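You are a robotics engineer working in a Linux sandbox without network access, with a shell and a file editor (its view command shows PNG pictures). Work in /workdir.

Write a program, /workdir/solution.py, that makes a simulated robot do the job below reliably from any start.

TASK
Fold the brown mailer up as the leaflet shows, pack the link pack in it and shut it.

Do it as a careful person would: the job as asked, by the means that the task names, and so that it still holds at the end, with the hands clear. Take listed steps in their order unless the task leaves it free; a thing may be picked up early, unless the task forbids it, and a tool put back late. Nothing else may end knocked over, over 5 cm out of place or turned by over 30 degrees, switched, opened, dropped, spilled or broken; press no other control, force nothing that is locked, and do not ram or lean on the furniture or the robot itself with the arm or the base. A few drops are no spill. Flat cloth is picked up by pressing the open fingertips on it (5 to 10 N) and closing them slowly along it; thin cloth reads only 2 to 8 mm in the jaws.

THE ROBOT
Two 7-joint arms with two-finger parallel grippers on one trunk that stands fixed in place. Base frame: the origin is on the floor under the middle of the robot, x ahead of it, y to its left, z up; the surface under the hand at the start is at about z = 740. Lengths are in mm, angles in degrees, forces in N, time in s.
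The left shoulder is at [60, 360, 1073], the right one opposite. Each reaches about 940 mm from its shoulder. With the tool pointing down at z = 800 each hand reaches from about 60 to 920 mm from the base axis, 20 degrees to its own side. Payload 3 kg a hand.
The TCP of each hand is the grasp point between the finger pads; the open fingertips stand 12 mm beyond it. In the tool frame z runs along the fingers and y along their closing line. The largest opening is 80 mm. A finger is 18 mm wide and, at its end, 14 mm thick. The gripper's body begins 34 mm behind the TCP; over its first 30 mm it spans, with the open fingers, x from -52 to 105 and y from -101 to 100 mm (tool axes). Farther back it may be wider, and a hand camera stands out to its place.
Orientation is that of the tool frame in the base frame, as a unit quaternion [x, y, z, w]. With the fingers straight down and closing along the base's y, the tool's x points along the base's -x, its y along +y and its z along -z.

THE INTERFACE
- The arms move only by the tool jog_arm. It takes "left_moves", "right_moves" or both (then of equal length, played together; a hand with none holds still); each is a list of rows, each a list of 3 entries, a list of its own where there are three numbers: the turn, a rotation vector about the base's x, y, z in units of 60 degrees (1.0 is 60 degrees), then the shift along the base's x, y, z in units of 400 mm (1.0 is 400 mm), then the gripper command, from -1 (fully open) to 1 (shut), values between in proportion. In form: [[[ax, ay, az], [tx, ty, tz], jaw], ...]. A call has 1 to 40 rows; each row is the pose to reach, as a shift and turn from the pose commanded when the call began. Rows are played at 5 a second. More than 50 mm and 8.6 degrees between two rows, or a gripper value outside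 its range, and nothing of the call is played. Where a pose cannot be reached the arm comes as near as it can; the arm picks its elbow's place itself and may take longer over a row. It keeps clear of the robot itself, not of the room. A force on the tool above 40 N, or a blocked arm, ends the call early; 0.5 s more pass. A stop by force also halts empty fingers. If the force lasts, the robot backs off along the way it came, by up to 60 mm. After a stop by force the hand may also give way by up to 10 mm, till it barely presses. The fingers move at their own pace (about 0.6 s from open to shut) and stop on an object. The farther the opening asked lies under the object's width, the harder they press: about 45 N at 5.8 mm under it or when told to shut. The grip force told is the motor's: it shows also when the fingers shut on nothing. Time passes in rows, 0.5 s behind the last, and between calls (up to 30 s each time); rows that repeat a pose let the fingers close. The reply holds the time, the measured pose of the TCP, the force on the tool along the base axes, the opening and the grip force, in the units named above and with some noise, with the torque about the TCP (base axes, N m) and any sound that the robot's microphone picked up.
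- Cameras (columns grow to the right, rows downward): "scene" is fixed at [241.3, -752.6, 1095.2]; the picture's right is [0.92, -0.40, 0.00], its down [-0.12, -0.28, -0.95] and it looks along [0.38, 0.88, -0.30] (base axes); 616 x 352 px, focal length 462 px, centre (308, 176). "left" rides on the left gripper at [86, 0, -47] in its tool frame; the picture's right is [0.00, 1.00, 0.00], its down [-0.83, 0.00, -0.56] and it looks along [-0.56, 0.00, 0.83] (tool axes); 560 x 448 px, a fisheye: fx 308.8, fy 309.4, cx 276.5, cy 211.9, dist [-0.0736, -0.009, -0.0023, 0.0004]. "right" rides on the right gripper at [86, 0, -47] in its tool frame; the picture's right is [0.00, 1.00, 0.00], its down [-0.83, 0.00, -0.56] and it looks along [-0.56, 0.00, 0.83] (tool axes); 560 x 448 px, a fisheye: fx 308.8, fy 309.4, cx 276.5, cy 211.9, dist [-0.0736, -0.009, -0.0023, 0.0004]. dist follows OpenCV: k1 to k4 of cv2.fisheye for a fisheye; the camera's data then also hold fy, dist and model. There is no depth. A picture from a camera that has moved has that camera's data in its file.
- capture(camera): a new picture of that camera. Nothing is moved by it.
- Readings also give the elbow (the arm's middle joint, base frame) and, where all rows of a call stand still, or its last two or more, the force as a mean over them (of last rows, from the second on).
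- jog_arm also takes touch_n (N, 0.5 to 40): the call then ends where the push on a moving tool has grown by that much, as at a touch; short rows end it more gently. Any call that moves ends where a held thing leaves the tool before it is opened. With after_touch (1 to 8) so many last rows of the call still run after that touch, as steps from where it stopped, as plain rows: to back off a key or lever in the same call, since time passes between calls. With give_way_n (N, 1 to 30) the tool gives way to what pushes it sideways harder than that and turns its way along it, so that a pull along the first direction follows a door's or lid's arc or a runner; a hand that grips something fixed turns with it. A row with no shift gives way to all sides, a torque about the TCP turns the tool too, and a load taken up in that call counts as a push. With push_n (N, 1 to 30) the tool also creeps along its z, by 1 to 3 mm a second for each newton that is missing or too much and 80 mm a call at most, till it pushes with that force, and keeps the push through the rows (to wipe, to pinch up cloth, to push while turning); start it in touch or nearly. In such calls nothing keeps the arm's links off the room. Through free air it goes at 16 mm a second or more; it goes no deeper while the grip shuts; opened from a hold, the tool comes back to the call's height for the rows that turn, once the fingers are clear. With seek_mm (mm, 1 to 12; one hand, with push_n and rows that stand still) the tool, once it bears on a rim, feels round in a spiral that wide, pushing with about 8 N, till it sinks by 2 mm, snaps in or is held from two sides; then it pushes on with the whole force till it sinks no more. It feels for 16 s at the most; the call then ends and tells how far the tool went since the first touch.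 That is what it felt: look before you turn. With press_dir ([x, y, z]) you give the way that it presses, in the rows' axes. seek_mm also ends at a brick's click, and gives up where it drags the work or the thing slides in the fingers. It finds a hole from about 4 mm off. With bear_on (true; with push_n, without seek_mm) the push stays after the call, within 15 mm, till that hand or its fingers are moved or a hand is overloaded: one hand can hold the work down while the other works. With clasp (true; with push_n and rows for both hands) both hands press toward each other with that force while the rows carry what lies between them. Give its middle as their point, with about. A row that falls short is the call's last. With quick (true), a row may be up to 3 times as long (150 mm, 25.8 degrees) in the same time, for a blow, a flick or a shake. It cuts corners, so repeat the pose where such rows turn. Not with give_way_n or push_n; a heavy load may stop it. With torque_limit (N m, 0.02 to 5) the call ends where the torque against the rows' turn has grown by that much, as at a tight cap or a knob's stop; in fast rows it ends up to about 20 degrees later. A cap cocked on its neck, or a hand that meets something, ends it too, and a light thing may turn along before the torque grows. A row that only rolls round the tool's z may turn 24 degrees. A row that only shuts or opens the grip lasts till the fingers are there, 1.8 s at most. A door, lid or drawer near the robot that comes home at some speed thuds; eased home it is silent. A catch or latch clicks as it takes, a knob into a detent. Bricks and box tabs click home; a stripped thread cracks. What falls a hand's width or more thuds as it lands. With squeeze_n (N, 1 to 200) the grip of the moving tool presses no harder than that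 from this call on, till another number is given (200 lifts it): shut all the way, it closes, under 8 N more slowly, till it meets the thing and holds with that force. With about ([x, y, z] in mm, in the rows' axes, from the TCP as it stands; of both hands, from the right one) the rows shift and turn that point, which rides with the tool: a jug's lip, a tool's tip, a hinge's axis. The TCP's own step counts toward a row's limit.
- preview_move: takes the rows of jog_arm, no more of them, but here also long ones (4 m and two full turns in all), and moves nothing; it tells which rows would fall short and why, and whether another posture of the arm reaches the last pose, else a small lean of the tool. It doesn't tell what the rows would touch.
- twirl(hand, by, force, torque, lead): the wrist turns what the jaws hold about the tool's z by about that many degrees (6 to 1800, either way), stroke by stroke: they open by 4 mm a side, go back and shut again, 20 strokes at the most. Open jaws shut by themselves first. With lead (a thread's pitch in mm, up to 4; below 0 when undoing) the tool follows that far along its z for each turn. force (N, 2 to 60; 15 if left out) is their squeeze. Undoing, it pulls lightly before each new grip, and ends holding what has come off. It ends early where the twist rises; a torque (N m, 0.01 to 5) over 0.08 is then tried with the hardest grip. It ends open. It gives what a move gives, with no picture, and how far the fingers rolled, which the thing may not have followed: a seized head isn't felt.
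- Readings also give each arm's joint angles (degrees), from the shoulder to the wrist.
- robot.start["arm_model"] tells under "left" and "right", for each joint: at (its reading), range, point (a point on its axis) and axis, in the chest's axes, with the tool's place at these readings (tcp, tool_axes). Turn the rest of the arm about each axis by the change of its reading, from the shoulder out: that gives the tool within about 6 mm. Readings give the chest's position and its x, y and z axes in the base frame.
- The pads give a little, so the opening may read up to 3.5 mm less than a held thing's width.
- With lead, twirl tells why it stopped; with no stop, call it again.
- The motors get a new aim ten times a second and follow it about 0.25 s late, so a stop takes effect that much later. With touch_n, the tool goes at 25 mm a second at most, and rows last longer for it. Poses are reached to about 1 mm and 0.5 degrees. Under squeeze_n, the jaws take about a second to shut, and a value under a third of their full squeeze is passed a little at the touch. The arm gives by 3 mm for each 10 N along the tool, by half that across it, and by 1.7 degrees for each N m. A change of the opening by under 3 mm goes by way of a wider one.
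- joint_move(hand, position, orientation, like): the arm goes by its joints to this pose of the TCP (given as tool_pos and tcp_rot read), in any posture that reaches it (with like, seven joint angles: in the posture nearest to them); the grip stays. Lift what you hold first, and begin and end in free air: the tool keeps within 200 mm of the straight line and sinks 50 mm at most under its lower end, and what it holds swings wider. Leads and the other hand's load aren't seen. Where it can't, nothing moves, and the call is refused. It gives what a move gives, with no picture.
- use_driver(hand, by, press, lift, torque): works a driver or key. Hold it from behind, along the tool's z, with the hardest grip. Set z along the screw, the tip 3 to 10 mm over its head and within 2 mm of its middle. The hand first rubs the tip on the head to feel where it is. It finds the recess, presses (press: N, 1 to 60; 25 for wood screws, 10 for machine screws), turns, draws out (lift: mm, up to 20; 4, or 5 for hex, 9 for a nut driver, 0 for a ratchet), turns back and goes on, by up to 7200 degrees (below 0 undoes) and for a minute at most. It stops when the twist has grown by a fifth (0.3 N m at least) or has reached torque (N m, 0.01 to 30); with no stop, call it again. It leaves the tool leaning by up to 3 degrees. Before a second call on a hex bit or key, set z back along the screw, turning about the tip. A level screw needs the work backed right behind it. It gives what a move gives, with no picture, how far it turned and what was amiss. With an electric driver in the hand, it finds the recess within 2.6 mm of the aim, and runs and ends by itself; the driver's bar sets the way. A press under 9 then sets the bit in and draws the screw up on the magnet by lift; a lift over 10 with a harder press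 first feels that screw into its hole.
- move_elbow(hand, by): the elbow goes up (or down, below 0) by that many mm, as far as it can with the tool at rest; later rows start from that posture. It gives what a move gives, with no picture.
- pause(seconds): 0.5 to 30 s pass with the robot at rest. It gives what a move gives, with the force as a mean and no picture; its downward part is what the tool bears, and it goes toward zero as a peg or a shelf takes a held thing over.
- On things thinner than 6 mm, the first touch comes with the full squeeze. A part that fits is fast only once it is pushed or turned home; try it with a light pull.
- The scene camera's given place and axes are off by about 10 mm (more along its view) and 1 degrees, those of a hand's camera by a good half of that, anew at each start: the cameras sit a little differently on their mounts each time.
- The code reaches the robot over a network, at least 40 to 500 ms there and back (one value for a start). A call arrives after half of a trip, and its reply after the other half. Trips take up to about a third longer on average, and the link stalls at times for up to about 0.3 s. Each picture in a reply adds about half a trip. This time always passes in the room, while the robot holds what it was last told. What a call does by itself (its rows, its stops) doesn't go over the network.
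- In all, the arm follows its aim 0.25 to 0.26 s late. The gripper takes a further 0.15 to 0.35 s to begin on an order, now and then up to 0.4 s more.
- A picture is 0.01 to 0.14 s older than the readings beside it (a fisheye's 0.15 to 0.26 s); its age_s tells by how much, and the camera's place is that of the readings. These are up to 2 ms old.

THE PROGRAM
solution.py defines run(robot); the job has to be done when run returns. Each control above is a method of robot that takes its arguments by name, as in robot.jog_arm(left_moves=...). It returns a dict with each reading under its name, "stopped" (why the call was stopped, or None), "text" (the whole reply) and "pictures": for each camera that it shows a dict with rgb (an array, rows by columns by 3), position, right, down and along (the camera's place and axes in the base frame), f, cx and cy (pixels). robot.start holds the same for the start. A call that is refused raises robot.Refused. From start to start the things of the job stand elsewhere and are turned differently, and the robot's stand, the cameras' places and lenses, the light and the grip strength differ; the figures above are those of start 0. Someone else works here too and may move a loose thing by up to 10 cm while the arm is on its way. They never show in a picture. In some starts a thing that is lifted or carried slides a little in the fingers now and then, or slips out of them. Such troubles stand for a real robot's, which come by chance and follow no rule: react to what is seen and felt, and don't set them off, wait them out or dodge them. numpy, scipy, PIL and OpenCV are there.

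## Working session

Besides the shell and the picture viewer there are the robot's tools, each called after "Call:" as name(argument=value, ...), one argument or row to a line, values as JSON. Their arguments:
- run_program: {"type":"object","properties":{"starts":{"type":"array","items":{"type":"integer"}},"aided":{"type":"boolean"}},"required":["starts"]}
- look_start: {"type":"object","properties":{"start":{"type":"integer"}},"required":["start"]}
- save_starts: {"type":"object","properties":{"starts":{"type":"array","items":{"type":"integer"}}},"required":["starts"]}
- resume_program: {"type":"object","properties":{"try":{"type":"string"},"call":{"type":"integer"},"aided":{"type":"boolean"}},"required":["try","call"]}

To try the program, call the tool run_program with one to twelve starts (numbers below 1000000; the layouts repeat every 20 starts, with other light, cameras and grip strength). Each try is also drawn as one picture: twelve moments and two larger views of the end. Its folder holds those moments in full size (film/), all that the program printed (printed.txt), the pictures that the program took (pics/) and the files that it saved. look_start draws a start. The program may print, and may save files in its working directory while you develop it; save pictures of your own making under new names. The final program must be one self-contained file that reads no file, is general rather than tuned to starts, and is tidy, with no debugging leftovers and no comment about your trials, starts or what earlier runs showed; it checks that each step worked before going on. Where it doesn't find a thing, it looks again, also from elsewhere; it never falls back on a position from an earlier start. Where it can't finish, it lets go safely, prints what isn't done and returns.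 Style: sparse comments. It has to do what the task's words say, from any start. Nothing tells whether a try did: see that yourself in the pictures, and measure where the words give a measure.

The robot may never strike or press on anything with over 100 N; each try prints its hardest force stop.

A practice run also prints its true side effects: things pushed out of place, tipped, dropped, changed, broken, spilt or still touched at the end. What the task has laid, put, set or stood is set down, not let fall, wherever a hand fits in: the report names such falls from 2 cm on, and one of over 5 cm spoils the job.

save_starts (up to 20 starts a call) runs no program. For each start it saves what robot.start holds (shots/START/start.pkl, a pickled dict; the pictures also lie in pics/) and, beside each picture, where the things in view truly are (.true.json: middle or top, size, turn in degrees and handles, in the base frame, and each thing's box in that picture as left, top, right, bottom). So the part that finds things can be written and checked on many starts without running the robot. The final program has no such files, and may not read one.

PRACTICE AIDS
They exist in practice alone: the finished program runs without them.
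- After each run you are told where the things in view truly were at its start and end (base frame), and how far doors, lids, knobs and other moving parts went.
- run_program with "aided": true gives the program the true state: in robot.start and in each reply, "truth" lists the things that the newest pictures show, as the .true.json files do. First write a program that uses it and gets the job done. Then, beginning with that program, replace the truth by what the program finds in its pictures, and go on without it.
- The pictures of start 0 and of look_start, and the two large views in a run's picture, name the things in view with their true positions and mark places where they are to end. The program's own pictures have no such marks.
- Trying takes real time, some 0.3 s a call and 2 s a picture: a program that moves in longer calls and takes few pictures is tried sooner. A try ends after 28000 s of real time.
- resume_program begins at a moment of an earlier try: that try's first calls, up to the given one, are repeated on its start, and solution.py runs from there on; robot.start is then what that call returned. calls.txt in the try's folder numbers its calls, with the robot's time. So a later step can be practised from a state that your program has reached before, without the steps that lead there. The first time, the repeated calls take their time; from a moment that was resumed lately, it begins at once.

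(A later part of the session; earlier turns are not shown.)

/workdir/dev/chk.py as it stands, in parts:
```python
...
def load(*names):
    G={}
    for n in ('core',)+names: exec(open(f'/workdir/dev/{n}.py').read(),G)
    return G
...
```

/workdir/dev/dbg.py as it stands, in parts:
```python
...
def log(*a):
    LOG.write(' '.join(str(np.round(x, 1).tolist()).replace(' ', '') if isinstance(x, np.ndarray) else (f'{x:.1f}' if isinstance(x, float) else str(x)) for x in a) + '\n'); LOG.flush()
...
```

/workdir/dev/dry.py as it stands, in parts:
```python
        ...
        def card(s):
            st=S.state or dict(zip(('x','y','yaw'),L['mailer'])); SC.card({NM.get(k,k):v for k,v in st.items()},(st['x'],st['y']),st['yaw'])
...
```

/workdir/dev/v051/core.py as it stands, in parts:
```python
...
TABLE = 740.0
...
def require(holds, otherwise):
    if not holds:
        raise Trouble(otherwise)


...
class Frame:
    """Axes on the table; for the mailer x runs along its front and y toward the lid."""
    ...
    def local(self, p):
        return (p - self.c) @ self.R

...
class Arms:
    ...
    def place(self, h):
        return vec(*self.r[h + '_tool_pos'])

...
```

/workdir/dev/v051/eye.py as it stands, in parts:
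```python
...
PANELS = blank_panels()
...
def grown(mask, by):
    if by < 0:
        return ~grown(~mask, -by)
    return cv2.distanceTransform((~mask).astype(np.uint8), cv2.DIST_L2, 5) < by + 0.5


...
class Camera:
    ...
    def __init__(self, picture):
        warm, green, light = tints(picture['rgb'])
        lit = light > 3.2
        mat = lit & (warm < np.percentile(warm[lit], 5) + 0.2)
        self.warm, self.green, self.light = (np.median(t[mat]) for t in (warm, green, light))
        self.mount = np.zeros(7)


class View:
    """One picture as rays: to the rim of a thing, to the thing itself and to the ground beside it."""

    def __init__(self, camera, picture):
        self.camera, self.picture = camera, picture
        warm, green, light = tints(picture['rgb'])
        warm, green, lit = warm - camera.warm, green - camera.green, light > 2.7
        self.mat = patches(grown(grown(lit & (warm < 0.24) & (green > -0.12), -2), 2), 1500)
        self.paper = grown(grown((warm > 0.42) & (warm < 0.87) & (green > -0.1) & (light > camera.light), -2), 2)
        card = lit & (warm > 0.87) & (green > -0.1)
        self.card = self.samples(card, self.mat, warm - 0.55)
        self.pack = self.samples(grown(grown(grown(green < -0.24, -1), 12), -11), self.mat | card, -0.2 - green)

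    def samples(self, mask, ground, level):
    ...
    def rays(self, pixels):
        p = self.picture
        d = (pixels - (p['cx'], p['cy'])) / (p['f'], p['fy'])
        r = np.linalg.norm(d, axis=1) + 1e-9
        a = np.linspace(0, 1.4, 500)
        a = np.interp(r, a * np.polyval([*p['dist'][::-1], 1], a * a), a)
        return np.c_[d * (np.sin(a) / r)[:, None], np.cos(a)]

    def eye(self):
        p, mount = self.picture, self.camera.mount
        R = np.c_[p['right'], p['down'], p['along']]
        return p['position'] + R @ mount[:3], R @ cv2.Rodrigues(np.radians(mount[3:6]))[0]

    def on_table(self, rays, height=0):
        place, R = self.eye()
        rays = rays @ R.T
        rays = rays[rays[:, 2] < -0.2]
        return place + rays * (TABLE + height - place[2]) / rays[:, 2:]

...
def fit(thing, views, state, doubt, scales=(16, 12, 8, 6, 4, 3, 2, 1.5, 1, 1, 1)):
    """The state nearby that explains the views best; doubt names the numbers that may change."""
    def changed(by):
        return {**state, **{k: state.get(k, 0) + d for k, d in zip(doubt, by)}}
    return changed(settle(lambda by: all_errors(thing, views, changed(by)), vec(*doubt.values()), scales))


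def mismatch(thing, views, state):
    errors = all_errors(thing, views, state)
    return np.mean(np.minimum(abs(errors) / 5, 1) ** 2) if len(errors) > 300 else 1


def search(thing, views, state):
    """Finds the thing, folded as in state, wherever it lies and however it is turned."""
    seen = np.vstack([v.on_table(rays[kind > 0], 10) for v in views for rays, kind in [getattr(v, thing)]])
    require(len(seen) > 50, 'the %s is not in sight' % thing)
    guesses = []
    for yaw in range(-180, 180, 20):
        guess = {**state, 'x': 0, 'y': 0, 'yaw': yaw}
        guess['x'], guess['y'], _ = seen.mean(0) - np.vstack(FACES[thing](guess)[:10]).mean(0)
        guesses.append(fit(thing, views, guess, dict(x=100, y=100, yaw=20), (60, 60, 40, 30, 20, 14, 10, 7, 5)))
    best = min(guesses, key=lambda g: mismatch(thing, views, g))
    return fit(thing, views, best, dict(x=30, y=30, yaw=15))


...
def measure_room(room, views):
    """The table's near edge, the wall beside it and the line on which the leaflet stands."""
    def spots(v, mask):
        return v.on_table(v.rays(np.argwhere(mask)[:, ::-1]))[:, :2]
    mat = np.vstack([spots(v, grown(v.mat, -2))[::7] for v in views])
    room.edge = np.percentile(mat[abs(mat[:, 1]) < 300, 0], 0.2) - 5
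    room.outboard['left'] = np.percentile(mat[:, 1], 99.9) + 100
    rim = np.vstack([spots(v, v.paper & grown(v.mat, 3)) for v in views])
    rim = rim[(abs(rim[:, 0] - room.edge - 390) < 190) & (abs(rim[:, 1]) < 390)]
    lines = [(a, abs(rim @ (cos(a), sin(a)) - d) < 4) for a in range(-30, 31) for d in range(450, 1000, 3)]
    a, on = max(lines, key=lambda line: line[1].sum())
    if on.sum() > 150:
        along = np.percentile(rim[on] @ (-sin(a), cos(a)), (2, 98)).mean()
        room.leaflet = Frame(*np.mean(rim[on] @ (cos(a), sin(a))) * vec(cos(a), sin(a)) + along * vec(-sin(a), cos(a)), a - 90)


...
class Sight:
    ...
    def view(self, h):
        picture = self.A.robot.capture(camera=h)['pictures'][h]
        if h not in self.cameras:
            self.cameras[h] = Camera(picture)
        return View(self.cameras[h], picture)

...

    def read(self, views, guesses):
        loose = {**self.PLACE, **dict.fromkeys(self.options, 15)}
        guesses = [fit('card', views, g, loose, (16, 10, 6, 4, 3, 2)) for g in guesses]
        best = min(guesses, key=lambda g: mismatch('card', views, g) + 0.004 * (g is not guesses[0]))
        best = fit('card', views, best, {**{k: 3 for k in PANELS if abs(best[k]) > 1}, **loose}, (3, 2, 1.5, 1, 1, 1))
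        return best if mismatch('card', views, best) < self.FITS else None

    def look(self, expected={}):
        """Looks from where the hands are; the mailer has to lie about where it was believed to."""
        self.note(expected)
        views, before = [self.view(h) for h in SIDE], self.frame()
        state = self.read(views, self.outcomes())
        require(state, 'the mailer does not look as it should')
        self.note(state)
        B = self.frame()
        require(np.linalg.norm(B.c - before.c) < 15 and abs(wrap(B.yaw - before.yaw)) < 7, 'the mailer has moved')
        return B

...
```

```bash
cd /workdir && ./lr 052_start13 398 401; ./lr 052_start13 430 470 | sed -E 's/\| F8.*rw9[0-9]//' | cut -c1-150; python3 - <<'E'
import pickle,numpy as np
H=pickle.load(open('/workdir/runs/052_start13/hist.pkl','rb'))
for i in range(432,450):
    r=H[i]; t=[x for x in r['truth'] if x['name']=='link pack']
    print(i,r['tag'],np.round(r['left_joint angles']).astype(int),r['left_elbow'],np.round(r['left_tool_pos']),t and (t[0]['centre'],t[0]['yaw']))
E
```

```text
398 open_lid:447 L [-384.9,-30.4,278.4] F [0,0,0] w 39.6 | F88 B85 L-44 T55 lw90 rw91 [474,-73] -89
# look 400 open_lid:448 m=0.026 d [-0.5,0.1,-0.4] L-44/-44 T35/55 lw108/90 rbe94/90 rw97/91 1.8s
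! TROUBLE 400 open_lid:449 the lid does not stay back
401 withdraw:532 R [80.9,4.9,57.7] F [1,1,22] w 68.3 | F88 B85 L-44 T55 lw90 rw91 [473,-73] -89
# look 430 open_lid:448 m=0.020 d [-0.8,-0,-0.2] L-43/-47 T36/56 rbe94/90 1.9s
# pack 431 pack_in:465 [411.8,262,142.6] [412,262,755] -37
432 pack_in:471 L [-343,3.4,206.6] F [1,0,0] w 39.5  [472,-72] -89
433 pack_in:471 L [-334.7,-54.7,149.5] F [0,0,1] w 39.5  [472,-72] -89
434 pack_in:472 L [-334.9,-55,149.7] F [-1,0,0] w 74.7  [472,-72] -89
# pack 435 pack_in:473 [411.7,261.1,142.5] [412,262,755] -37
436 pack_in:477 L [-333.7,-56.4,16.2] F [0,-1,0] w 74.7  [472,-72] -89
437 pack_in:478 L [-333.8,-56.6,16.2] F [0,-1,0] w 0  [472,-72] -89
! TROUBLE 437 pack_in:479 the pack is not in the jaws
438 withdraw:532 R [78.3,2.1,58.9] F [1,1,21] w 68.4  [471,-73] -89
439 withdraw:532 R [126.8,-0.2,64.7] F [0,0,0] w 68.5  [471,-72] -90
440 withdraw:532 L [-333.7,-56.3,16.1] F [0,-1,0] w 35.8  [471,-72] -90
441 withdraw:532 L [-334.1,-55.1,66.1] F [1,0,0] w 35.8  [471,-72] -90
442 withdraw:537 L [-336.3,-55,208.2] F [0,1,0] w 35.8  [471,-72] -90
! STOP 442 withdraw:537 row 5 (left hand): the arm was blocked (forearm on something outside)
! TROUBLE 442 withdraw:537 row 5 (left hand): the arm was blocked (forearm on something outside)
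443 withdraw:532 R [126.4,0,64.5] F [-1,0,0] w 76.5  [471,-72] -90
444 withdraw:532 R [177.3,0.8,75.8] F [1,0,0] w 76.5  [471,-72] -90
445 withdraw:537 L [-335.4,-56.4,212] F [0,1,1] w 35.8  [471,-72] -90
! STOP 445 withdraw:537 row 2 (left hand): the arm was blocked
! TROUBLE 445 withdraw:537 row 2 (left hand): the arm was blocked
446 withdraw:532 R [176.7,0.6,75.7] F [0,0,0] w 80.3  [471,-72] -90
447 withdraw:532 R [225.4,1.4,90.9] F [1,0,0] w 80.3  [471,-72] -90
448 withdraw:537 L [-335,-56.5,216.5] F [0,0,1] w 35.8  [471,-72] -90
449 withdraw:537 L [-185.5,-97.6,194.3] F [0,0,1] w 35.8  [471,-72] -90
450 withdraw:537 L [-383.6,-29,278.1] F [0,0,0] w 35.8  [471,-72] -90
451 withdraw:537 R [222.7,0.4,224.5] F [0,0,0] w 80.3  [471,-72] -90
452 withdraw:537 R [297.4,-38.6,278.4] F [0,0,-1] w 80.3  [471,-72] -90
453  L [-343.7,-71,358.6] F [1,-1,0] w 35.8  [471,-72] -90
454  R [197.4,-78.1,358.4] F [0,1,0] w 80.3  [471,-72] -90
# look 456  m=0.022 d [0.8,0.3,0.2] T37/56 rbe94/89 rfe94/89 rw96/91 0.7s
# pack 456  [454.1,188.4,142.8] [454,189,755] -37
# pack 457 pack_in:465 [454.4,188.3,-37.1] [454,189,755] -37
458 steady_box:425<468 R [148,-0.1,127.2] F [1,0,0] w 80.3  [471,-72] -90
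# look 460 steady_box:426<468 m=0.021 d [1.5,0,-0] T39/56 rbe94/89 rfe94/89 0.7s
461 steady_box:427<468 R [78.6,0.2,68.8] F [0,0,0] w 59.9  [471,-72] -90
462 steady_box:428<468 R [78.7,-0.6,59.4] F [0,0,1] w 59.9  [471,-72] -90
463 steady_box:428<468 R [78.8,0.4,59] F [0,-1,21] w 60.2  [471,-72] -90
464 pack_in:471 L [-260.4,-18.6,149.8] F [1,-1,0] w 35.8  [472,-72] -90
465 pack_in:472 L [-260.5,-18.9,150.1] F [1,0,0] w 74.8  [472,-72] -90
# pack 466 pack_in:473 [453.6,188,142.9] [454,189,755] -37
467 pack_in:477 L [-260.7,-19,16.1] F [-1,1,0] w 74.8  [472,-72] -90
468 pack_in:478 L [-261,-18.4,16.6] F [-1,1,0] w 50.5  [472,-72] -90
469 pack_in:481 L [-259.2,-18.6,27.9] F [0,0,-1] w 50.5  [472,-72] -90
470 pack_in:483 L [-158.3,2,29.3] F [1,-1,-1] w 50.5  [472,-72] -90
432 joint_move [  6  -8   8 144  -3  51 -11] [97.6, 344.9, 1396.3] [472. 270. 959.] ([412.0, 262.0, 755.0], -37.0)
433 joint_move [ 41 -14 -28 162 -12  31 -13] [80.2, 393.0, 1398.8] [412. 262. 902.] ([412.0, 262.0, 755.0], -37.0)
434 jog_arm [ 41 -14 -28 162 -13  31 -13] [80.6, 391.9, 1397.4] [412. 262. 902.] ([412.0, 262.0, 755.0], -37.0)
435 capture [ 41 -14 -28 162 -13  31 -13] [80.6, 391.9, 1397.4] [412. 262. 902.] ([412.0, 262.0, 755.0], -37.0)
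436 jog_arm [ 32  17  -9 158  31   6 -45] [212.2, 280.4, 1351.3] [410. 261. 768.] ([454.0, 189.0, 755.0], -37.0)
437 jog_arm [ 33  17 -10 158  30   6 -44] [212.4, 280.8, 1352.1] [410. 261. 768.] ([454.0, 189.0, 755.0], -37.0)
438 jog_arm [ 33  17 -10 158  30   6 -44] [212.4, 280.8, 1352.1] [410. 261. 768.] ([454.0, 189.0, 755.0], -37.0)
439 jog_arm [ 33  17 -10 158  30   6 -44] [212.4, 280.8, 1352.1] [410. 261. 768.] ([454.0, 189.0, 755.0], -37.0)
440 jog_arm [ 33  17 -10 158  30   6 -44] [212.4, 280.8, 1352.1] [410. 261. 768.] ([454.0, 189.0, 755.0], -37.0)
441 jog_arm [ 46   6 -27 162  11  14 -30] [159.4, 313.3, 1383.0] [412. 261. 818.] ([454.0, 189.0, 755.0], -37.0)
442 jog_arm [ 42 -25 -29 160 -18  44  -9] [37.0, 435.6, 1393.6] [412. 263. 960.] ([454.0, 189.0, 755.0], -37.0)
443 jog_arm [ 42 -25 -29 160 -18  44  -9] [37.0, 435.6, 1393.6] [412. 264. 960.] ([454.0, 189.0, 755.0], -37.0)
444 jog_arm [ 42 -25 -29 160 -18  44  -9] [37.0, 435.6, 1393.6] [411. 263. 960.] ([454.0, 189.0, 755.0], -37.0)
445 jog_arm [ 37 -25 -23 160 -14  44 -12] [29.3, 423.7, 1390.2] [410. 262. 964.] ([454.0, 189.0, 755.0], -37.0)
446 jog_arm [ 38 -25 -24 160 -14  44 -12] [29.3, 423.7, 1390.2] [410. 262. 964.] ([454.0, 189.0, 755.0], -37.0)
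447 jog_arm [ 38 -25 -24 160 -14  44 -12] [29.3, 423.7, 1390.2] [410. 262. 964.] ([454.0, 189.0, 755.0], -37.0)
448 jog_arm [ 37 -25 -23 159 -14  45 -12] [23.9, 427.9, 1391.0] [410. 262. 969.] ([454.0, 189.0, 755.0], -37.0)
449 joint_move [-11  -1  43 138  17  68   0] [125.5, 315.9, 1388.2] [377. 112. 945.] ([454.0, 189.0, 755.0], -37.0)
```

```bash
cd /workdir && ./lk 052_start13 400,369 t 2 0.9 && cp dev/t.png dev/a.png && ./lk 052_start0 238 t 2 0.9 && python3 -c "
import cv2,numpy as np
cv2.imwrite('/workdir/dev/t.png',np.vstack([cv2.imread('/workdir/dev/a.png'),cv2.imread('/workdir/dev/t.png')]))"
```

```text
(no output)
```

View /workdir/dev/t.png

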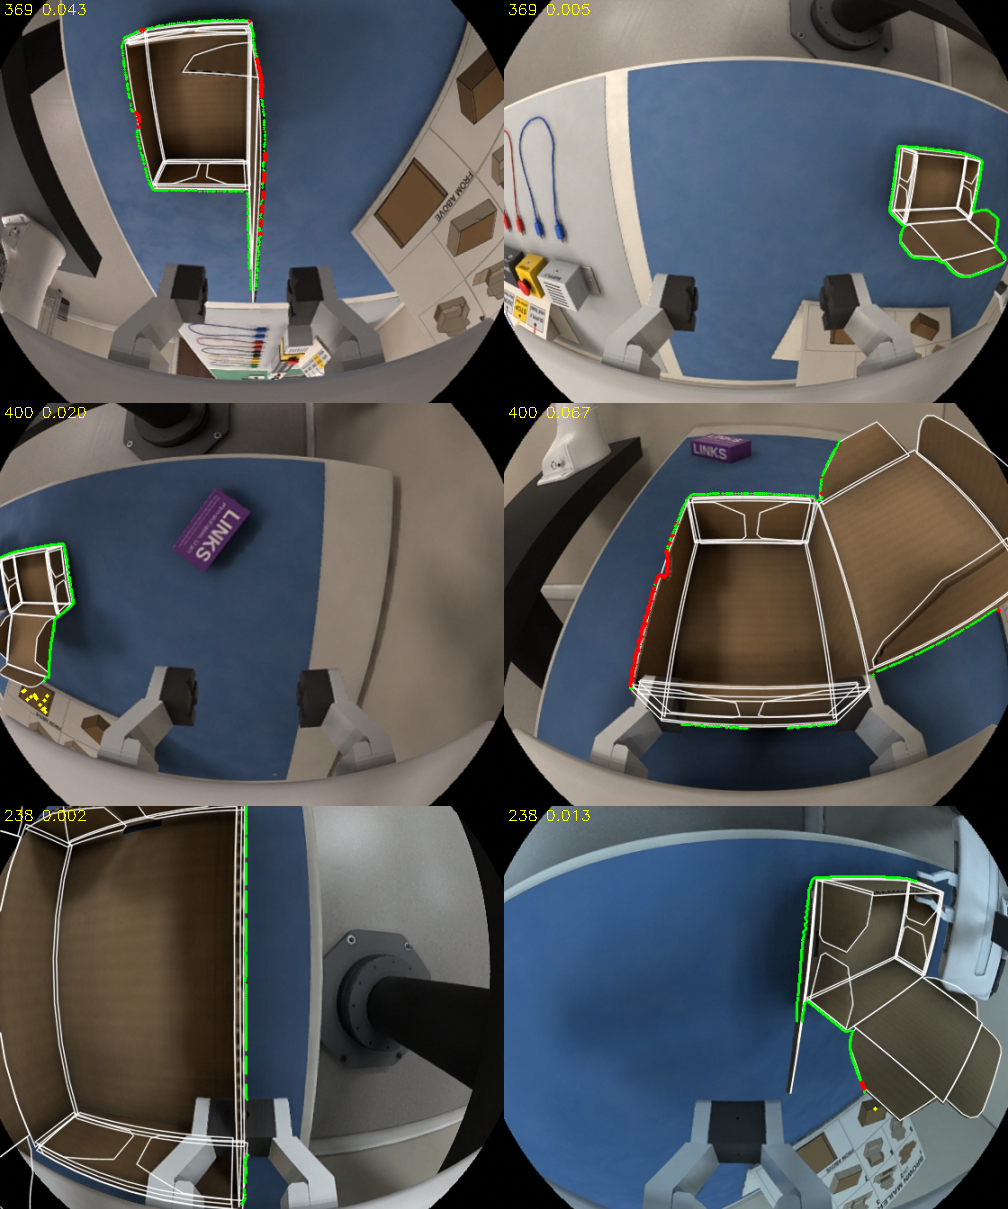

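```bash
cd /workdir && python3 - <<'E'
s=open('ev').read()
s=s.replace("V=views_of(L); st=S.read(V,L['guesses']); t=L['truth']","""V=views_of(L); t=L['truth']
    nom=lambda k,a:(0 if abs(a)<9 else (-20 if 'back' in k else -28) if a<0 else 91 if a>75 else a)
    fix={k:nom(k,t.get(k,0)) for k in PANELS if ' ' in k and k not in S.options}; Gs=[{**g,**fix} for g in L['guesses']]
    t0=time.process_time(); st=S.read(V,Gs); t0=time.process_time()-t0""").replace("""else 12))
""","""else 12)),t0
""").replace("for m,d,s in R:","for m,d,s,_ in R:").replace("np.mean([r[1] for r in R]).round(2))","np.mean([r[1] for r in R]).round(2),'t',np.mean([r[3] for r in R]).round(2))")
open('ev','w').write(s)
s=open('lk').read()
s=s.replace("out.append(View(c,p))","out.append(View(c,p,L['leaflet']))")
s=s.replace("def looks(run): return pickle.load(open((sorted(glob.glob('/workdir/runs/*'))[-1] if run=='-' else glob.glob('/workdir/runs/'+run+'*')[0])+'/looks.pkl','rb'))",
"""def looks(run):
    d=sorted(glob.glob('/workdir/runs/*'))[-1] if run=='-' else sorted(glob.glob('/workdir/runs/'+run+'*'))[0]; Z=list(pickle.load(open(d+'/snaps.pkl','rb')).values())[-1]['leaflet']
    return [{**L,'leaflet':Z and Frame(*Z)} for L in pickle.load(open(d+'/looks.pkl','rb'))]""")
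open('lk','w').write(s)
e=open('dev/eye.py').read()
e=e.replace("def __init__(self, camera, picture):\n        self.camera, self.picture = camera, picture","def __init__(self, camera, picture, leaflet):\n        self.camera, self.picture = camera, picture")
e=e.replace("""        self.card = self.samples(card, self.mat, warm - 0.55)
""","""        rays, kind = self.samples(card, self.mat, warm - 0.55)
        # The leaflet's drawings are as brown as the card.
        sure = (kind < 1) | (leaflet.local(self.on_table(rays))[:, 1] < -5 if leaflet else True)
        self.card = rays[sure], kind[sure]
""")
e=e.replace("""        rays = rays[rays[:, 2] < -0.2]
        return place + rays * (TABLE + height - place[2]) / rays[:, 2:]""","""        return place + rays * (TABLE + height - place[2]) / np.minimum(rays[:, 2:], -0.01)""")
e=e.replace("""    require(len(seen) > 50, 'the %s is not in sight' % thing)""","""    seen = seen[np.all(abs(seen[:, :2] - (550, 0)) < (450, 650), axis=1)]
    require(len(seen) > 50, 'the %s is not in sight' % thing)""")
e=e.replace("""    mat = np.vstack([spots(v, grown(v.mat, -2))[::7] for v in views])
""","""    mat = np.vstack([spots(v, grown(v.mat, -2))[::7] for v in views])
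    mat = mat[np.all(abs(mat - (550, 0)) < (450, 650), axis=1)]
""")
e=e.replace("return View(self.cameras[h], picture)","return View(self.cameras[h], picture, self.A.room.leaflet)")
old=e[e.index("    def read(self"):e.index("    def look(self")]
new='''    def read(self, views, guesses):
        """The first guess stands unless the views speak clearly against it."""
        walls = {k: 2 for k, on in (('front', 'front'), ('back', 'back'), ('lid', 'back')) if guesses[0][on] > 60}
        firm, best, least = {**self.PLACE, **walls}, None, self.FITS
        loose = {**firm, **dict.fromkeys(self.options, 15)}
        for guess, doubt, handicap in [(guesses[0], firm, 0), (guesses[0], loose, 0.006)] + [(g, loose, 0.012) for g in guesses[1:]]:
            if handicap < least:
                state = fit('card', views, guess, doubt, (16, 10, 6, 4, 3, 2, 1.5, 1, 1))
                score = mismatch('card', views, state) + handicap
                if score < least:
                    best, least = state, score
        return best

'''
e=e.replace(old,new)
open('dev/eye.py','w').write(e)
E
time A=1 M=.045 D=2 ./ev 050 051 052_start0 052_start4 052_start10 052_start13 | cut -c1-130
```

```text
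Traceback (most recent call last):
  File "/workdir/./ev", line 15, in <module>
    with Pool(2) as p: R=p.map(one,Ls)
                         ~~~~~^^^^^^^^
_pickle.PicklingError: Can't pickle <class 'Frame'>: attribute lookup Frame on builtins failed

real	0m23.497s
user	0m0.972s
sys	0m21.631s
```

```bash
cd /workdir && sed -i "s/View(c,p,L\['leaflet'\])/View(c,p,L['leaflet'] and Frame(*L['leaflet']))/; s/'leaflet':Z and Frame(\*Z)/'leaflet':Z/" lk && time A=1 M=.045 D=2 ./ev 050 051 052_start0 052_start4 052_start10 052_start13 | sed 's/052_start/s/' | cut -c1-110; free -g | head -2
```

```text
0.011 135 050 inspect:269<fold_ears:294 d[-0.4  0.   0.2] rbe88/95
0.026 171 050 inspect:269<fold_ears:294 d[ 0.2 -0.9  0.2] lbe88/95
0.004 235 051 roll_side:341 d[0.5 0.2 0.1] rt10/-0 ri-9/1
0.025 91 s0 raise_back:243 d[1.  2.4 1.1] 
0.007 150 s0 take_front:183<hold_for:259 d[0.3 2.4 0.4] 
0.017 153 s0 fold_ears:281 d[0.1 1.6 0.3] lbe-30/-24 lfe-35/-29
0.019 189 s0 roll_side:341 d[1.1 1.8 0.5] 
0.009 224 s0 roll_side:329 d[-0.4  0.7  0.2] ro-4/0
0.015 238 s0 roll_side:341 d[ 0.4 -3.   0.1] 
0.003 268 s0  d[0.2 0.3 0.3] rt83/91 ri77/88
0.003 273 s0 take_front:176<hold_for:259 d[0.1 0.2 0.1] rt84/91 ri77/88
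0.004 278 s0 take_front:183<hold_for:259 d[-0.6  1.2  0.3] rt84/91 ri77/88
0.013 281 s0 roll_side:341 d[-0.6  1.8  0.5] rt84/91 ri77/88
0.005 303 s0 inspect:269<roll_side:350 d[1.6 1.6 0.1] 
0.004 311 s0  d[ 1.3  0.5 -0.2] rt55/91 ri50/88
0.003 316 s0 take_front:176<hold_for:259 d[ 0.4  0.3 -0.4] rt54/91 ri50/88
0.001 321 s0 take_front:183<hold_for:259 d[-0.2  1.4  0.2] rt54/91 ri50/88
0.002 324 s0 roll_side:341 d[-0.   1.5  0.2] rt54/91 ri50/88
0.032 383 s0 fold_wing:406 d[ 0.1 -2.  -0.3] 
0.030 392 s0 fold_wing:415 d[ 2.4 -1.3 -0.3] 
0.003 407 s0 open_lid:448 d[ 0.7  2.1 -0.4] 
0.035 428 s0 shut_lid:511 d[ 1.3  1.8 -0.2] 
0.049 30 s4 raise_front:111 d[2.  0.  0.7] 
0.053 46 s4 raise_front:115 d[0.7 0.4 0.2] 
0.066 74 s4 raise_front:111 d[ 0.2  0.9 -0.3] 
0.063 90 s4 raise_front:115 d[ 1.3 -0.1  0.6] 
0.047 109 s4 raise_front:102 d[0.3 1.  0.5] 
0.062 115 s4 raise_front:111 d[-0.8  1.3  0.5] 
0.060 140 s4 raise_front:111 d[-0.7  1.3  0.6] 
0.061 165 s4 raise_front:111 d[ 0.9 -0.2  0.5] 
0.046 24 s10 raise_front:102 d[-0.5 -0.5  0.3] 
0.063 33 s10 raise_front:111 d[-1.4 -2.2 -0.8] 
0.081 43 s10 raise_front:115 d[-1.  -1.4 -0.7] 
0.057 62 s10 raise_front:102 d[-0.2 -0.7 -0. ] 
0.057 68 s10 raise_front:111 d[-0.4 -0.9 -0.3] 
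0.004 106 s10 raise_front:122 d[-0.3  0.2  0.2] F87/92
0.043 141 s10 raise_back:243 d[-1.8  2.4  0.2] 
0.030 187 s10 inspect:269<fold_ears:294 d[ 0.4  0.2 -0.2] rbe92/96
0.028 204 s10 fold_ears:281 d[0.1 1.  0.2] lfe-40/-33
0.042 234 s10 roll_side:333 d[ 0.8 -2.3 -0.3] 
0.008 263 s10 inspect:269<roll_side:350 d[ 0.5 -1.5 -0.4] lt92/80 li87/98
0.026 272 s10 take_front:183<hold_for:259 d[-2.9 -2.   0.9] ro-6/0 rt6/-0 ri9/0
0.059 393 s10 shut_lid:511 d[-0.1  1.3 -0.5] 
0.054 21 s13 raise_front:102 d[-1.4 -0.1 -0.1] 
0.060 30 s13 raise_front:111 d[-1.2  0.8  0.2] 
0.069 46 s13 raise_front:115 d[-0.8  0.4  0.3] 
0.052 65 s13 raise_front:102 d[-0.8 -0.1  0.1] 
0.068 71 s13 raise_front:111 d[-1.8  0.2  0.3] 
0.007 317 s13 roll_side:341 d[ 1.9 -0.1 -0.2] ro45/41
0.033 418 s13 take_tuck:383<open_lid:444 d[ 1.9 -0.6 -0.3] T49/55
0.019 456 s13  d[0.8 0.3 0.2] T36/56
0.018 460 s13 steady_box:426<pack_in:468 d[1.4 0.1 0.1] T37/56
0.030 483 s13 shut_lid:511 d[ 0.2  0.1 -0.1] T39/56
198 mean m 0.021 mean d 1.03 t 1.36
               total        used        free      shared  buff/cache   available
Mem:               3           0           3           0           0           3
real	2m50.513s
user	4m54.694s
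sys	0m6.448s
```

```bash
cd /workdir && ./lk 052_start10 43,141,272 t 2 0.9
```

```text
(no output)
```

View /workdir/dev/t.png

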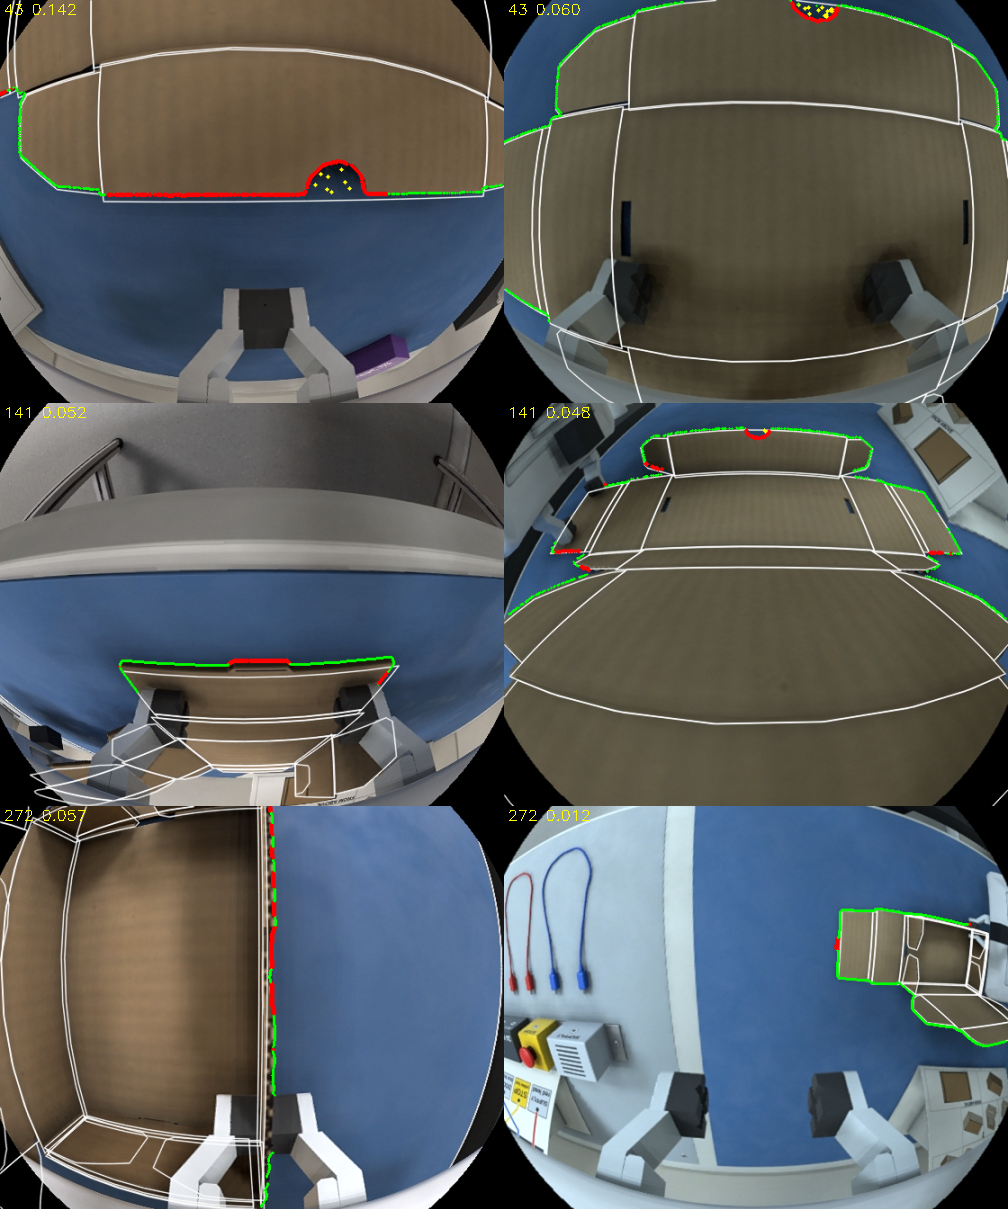

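```bash
cd /workdir && cat > fs <<'E'
#!/usr/bin/env python3
# fs RUN.. : per code line, range of end-of-call force where it exceeds a limit
import sys,re,glob,os,numpy as np,collections
D=collections.defaultdict(list)
for r in sys.argv[1:]:
  for d in sorted(glob.glob('/workdir/runs/'+r+'*')):
    for l in open(d+'/log.txt'):
        m=re.match(r' +(\d+) o (\S+) ([LR]) \S+ F \[(.*?)\]',l)
        if m: D[m[2]].append((np.linalg.norm(eval(m[4])),d.split('start')[1],m[1]))
print('; '.join(f"{k} {min(v)[0]:.0f}-{max(v)[0]:.0f} (s{max(v)[1]}@{max(v)[2]})" for k,v in D.items() if max(v)[0]>float(os.environ.get('F',6))))
E
chmod +x fs; ./fs 052; for s in 0 10 13; do grep -h 'seat:310' runs/052_start$s/log.txt | sed -E 's/.*347 //; s/(lbe|lfe|rbe|rfe)-?[0-9]+ //g' | cut -c1-130; done; ./lr 052_start10 247 256; grep -hE 'overbend:83' runs/052_start{0,10,13}/log.txt | sed -E 's/ (lbe|lfe|rbe|rfe)-?[0-9]+//g; s/overbend:83<//' | cut -c1-80
```

```text
raise_front:110 0-32 (s13@94); prise:66<raise_front:113 0-20 (s4@85); prise:67<raise_front:113 1-20 (s13@42); prise:75<raise_front:113 0-17 (s10@40); raise_front:118 0-22 (s4@91); overbend:82<raise_front:119 10-17 (s0@46); overbend:83<raise_front:119 8-15 (s0@47); take_front:181<raise_back:220 0-13 (s13@143); hold_base:213<raise_back:227 0-23 (s0@77); raise_back:242 0-29 (s13@170); raise_back:244 5-8 (s0@92); overbend:82<raise_back:245 19-24 (s0@97); overbend:83<raise_back:245 15-20 (s13@177); roll_side:332 4-12 (s13@262); roll_side:343 1-7 (s10@242); seat:310<roll_side:347 25-30 (s0@204); withdraw:532 0-29 (s4@49); take_tuck:389<fold_wing:403 1-7 (s0@355); steady_box:428<open_lid:442 0-25 (s0@399); steady_box:428<pack_in:468 1-21 (s13@463)
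L [-77.9,-0.9,4.3] F [-8,-7,28] w 9.4 | F88 B87 lo90 lt91 li90 [482.0, -237.0, 742.0] -89.0 heard: click
R [78.4,-1.8,4.1] F [0,-6,26] w 9.2 | F88 B87 lo89 lt90 li89 ro90 rt91 ri90 [447.0, -102.0, 742.0] -90.0 heard: click
R [78.2,-2.3,4.2] F [-1,-4,25] w 9.2 | F88 B87 lo89 lt90 li89 ro90 rt92 ri89 [445.0, -99.0, 742.0] -89.0
R [78.7,-1.9,4.2] F [0,-5,28] w 9.2 | F88 B87 lo89 lt90 li89 ro90 rt92 ri89 [446.0, -101.0, 742.0] -90.0
L [-79.1,-2.9,10.0] F [-7,-7,26] w 9.0 | F88 B87 lo90 lt80 li100 [430.0, -79.0, 742.0] -90.0 heard: click
R [79.0,-2.0,4.2] F [1,-4,25] w 9.2 | F88 B87 lo89 lt81 li98 ro90 rt91 ri90 [430.0, -70.0, 742.0] -90.0 heard: click
L [-76.9,-1.4,4.1] F [-6,-7,26] w 9.6 | F87 B86 lo90 lt91 li89 [483.0, -134.0, 742.0] -90.0 heard: click
R [78.1,-1.6,4.3] F [0,-8,24] w 9.2 | F88 B86 lo89 lt91 li88 ro90 rt91 ri89 [479.0, -72.0, 742.0] -90.0 heard: click
247 roll_side:345 R [292.6,7.2,277.4] F [-1,-1,0] w 35.9 | F88 B87 lbe95 lt74 li8 rbe96 rfe93 [430,-77] -90
248 roll_side:346 L [-70.1,-2.7,12] F [1,0,2] w 29.9 | F88 B87 lbe93 lt98 li55 rbe96 rfe93 [430,-79] -90
249 seat:308<347 L [-73.2,-3.8,11.4] F [-1,0,4] w 24.9 | F88 B87 lt98 li60 rbe96 rfe93 [429,-78] -90
250 seat:308<347 L [-74.3,-3.4,12.2] F [0,1,0] w 33.9 | F88 B87 lt84 li71 rbe96 rfe93 [430,-77] -90
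! STOP 250 seat:308<347 row 3 (left hand): the held thing left the tool
251 seat:308<347 L [-76.4,-3.1,12.5] F [0,0,0] w 15.5 | F88 B87 lt74 li98 rbe96 rfe93 [430,-79] -90
! STOP 251 seat:308<347 row 3 (left hand): the held thing left the tool
252 seat:308<347 L [-79.7,-2.7,11] F [-1,-1,2] w 10.8 | F88 B87 lt70 li108 rbe96 rfe93 [430,-78] -90
253 seat:308<347 L [-79.8,-2.9,10.8] F [0,0,-1] w 9 | F88 B87 lt77 li104 rbe96 rfe93 [430,-79] -90
254 seat:309<347 L [-79.8,-2.9,10.8] F [0,-1,1] w 9 | F88 B87 lt77 li104 rbe96 rfe93 [430,-79] -90
255 seat:310<347 L [-79.1,-2.9,10] F [-7,-7,26] w 9 | F88 B87 lt80 li100 rbe96 rfe93 [430,-79] -90 heard: click
256 roll_side:348 L [-79.1,-3,10] F [0,0,0] w 39.8 | F88 B87 lt80 li98 rbe96 rfe93 [430,-79] -90
  45 o raise_front:119 L [-25.1,-29.5,21.3] F [0,-7,7] w 0.1 | F144 [511.0, -82.
  47 o raise_front:119 L [-25.1,-27.0,19.7] F [0,-14,6] w 0.1 | F148 [511.0, -82
  49 o raise_front:119 L [-25.4,-18.2,17.8] F [0,-8,4] w 0.1 | F156 [511.0, -82.
  94 o raise_back:245 R [-0.0,16.3,30.0] F [4,13,10] w 0.2 | F90 B146 [553.0, -1
  96 o raise_back:245 R [0.0,15.2,28.2] F [4,11,13] w 0.2 | F90 B150 [553.0, -10
  98 o raise_back:245 R [0.1,13.4,24.9] F [3,9,14] w 0.2 | F90 B155 L-2 [553.0, 
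  95 o raise_front:119 L [24.9,-28.8,20.8] F [3,-8,7] w 0.1 | F146 [456.0, 93.0,
  97 o raise_front:119 L [24.3,-23.7,18.9] F [0,-10,5] w 0.1 | F152 [456.0, 93.0
  99 o raise_front:119 L [24.1,-17.7,17.5] F [0,-7,4] w 0.1 | F157 [456.0, 92.0,
  144 o raise_back:245 R [0.7,16.3,29.5] F [0,11,11] w 0.0 | F92 B147 [438.0, -7
  146 o raise_back:245 R [0.3,14.4,27.0] F [1,13,14] w 0.0 | F92 B151 [438.0, -7
  148 o raise_back:245 R [0.6,13.2,24.7] F [0,10,11] w 0.0 | F91 B155 L-2 [438.0
  125 o raise_front:119 L [-25.9,-28.8,21.8] F [-4,-8,7] w 0.0 | F145 [518.0, -2
  127 o raise_front:119 L [-25.3,-25.6,20.6] F [-2,-13,4] w 0.0 | F149 [519.0, -
  129 o raise_front:119 L [-24.4,-16.8,19.2] F [0,-8,4] w 0.0 | F155 [519.0, -28
  175 o raise_back:245 R [-1.9,15.7,29.8] F [1,10,11] w 0.2 | F90 B146 [504.0, -
  177 o raise_back:245 R [-2.0,14.1,27.6] F [5,12,15] w 0.2 | F90 B150 [504.0, -
  179 o raise_back:245 R [-2.0,12.8,25.1] F [3,10,16] w 0.2 | F90 B154 [505.0, -
```

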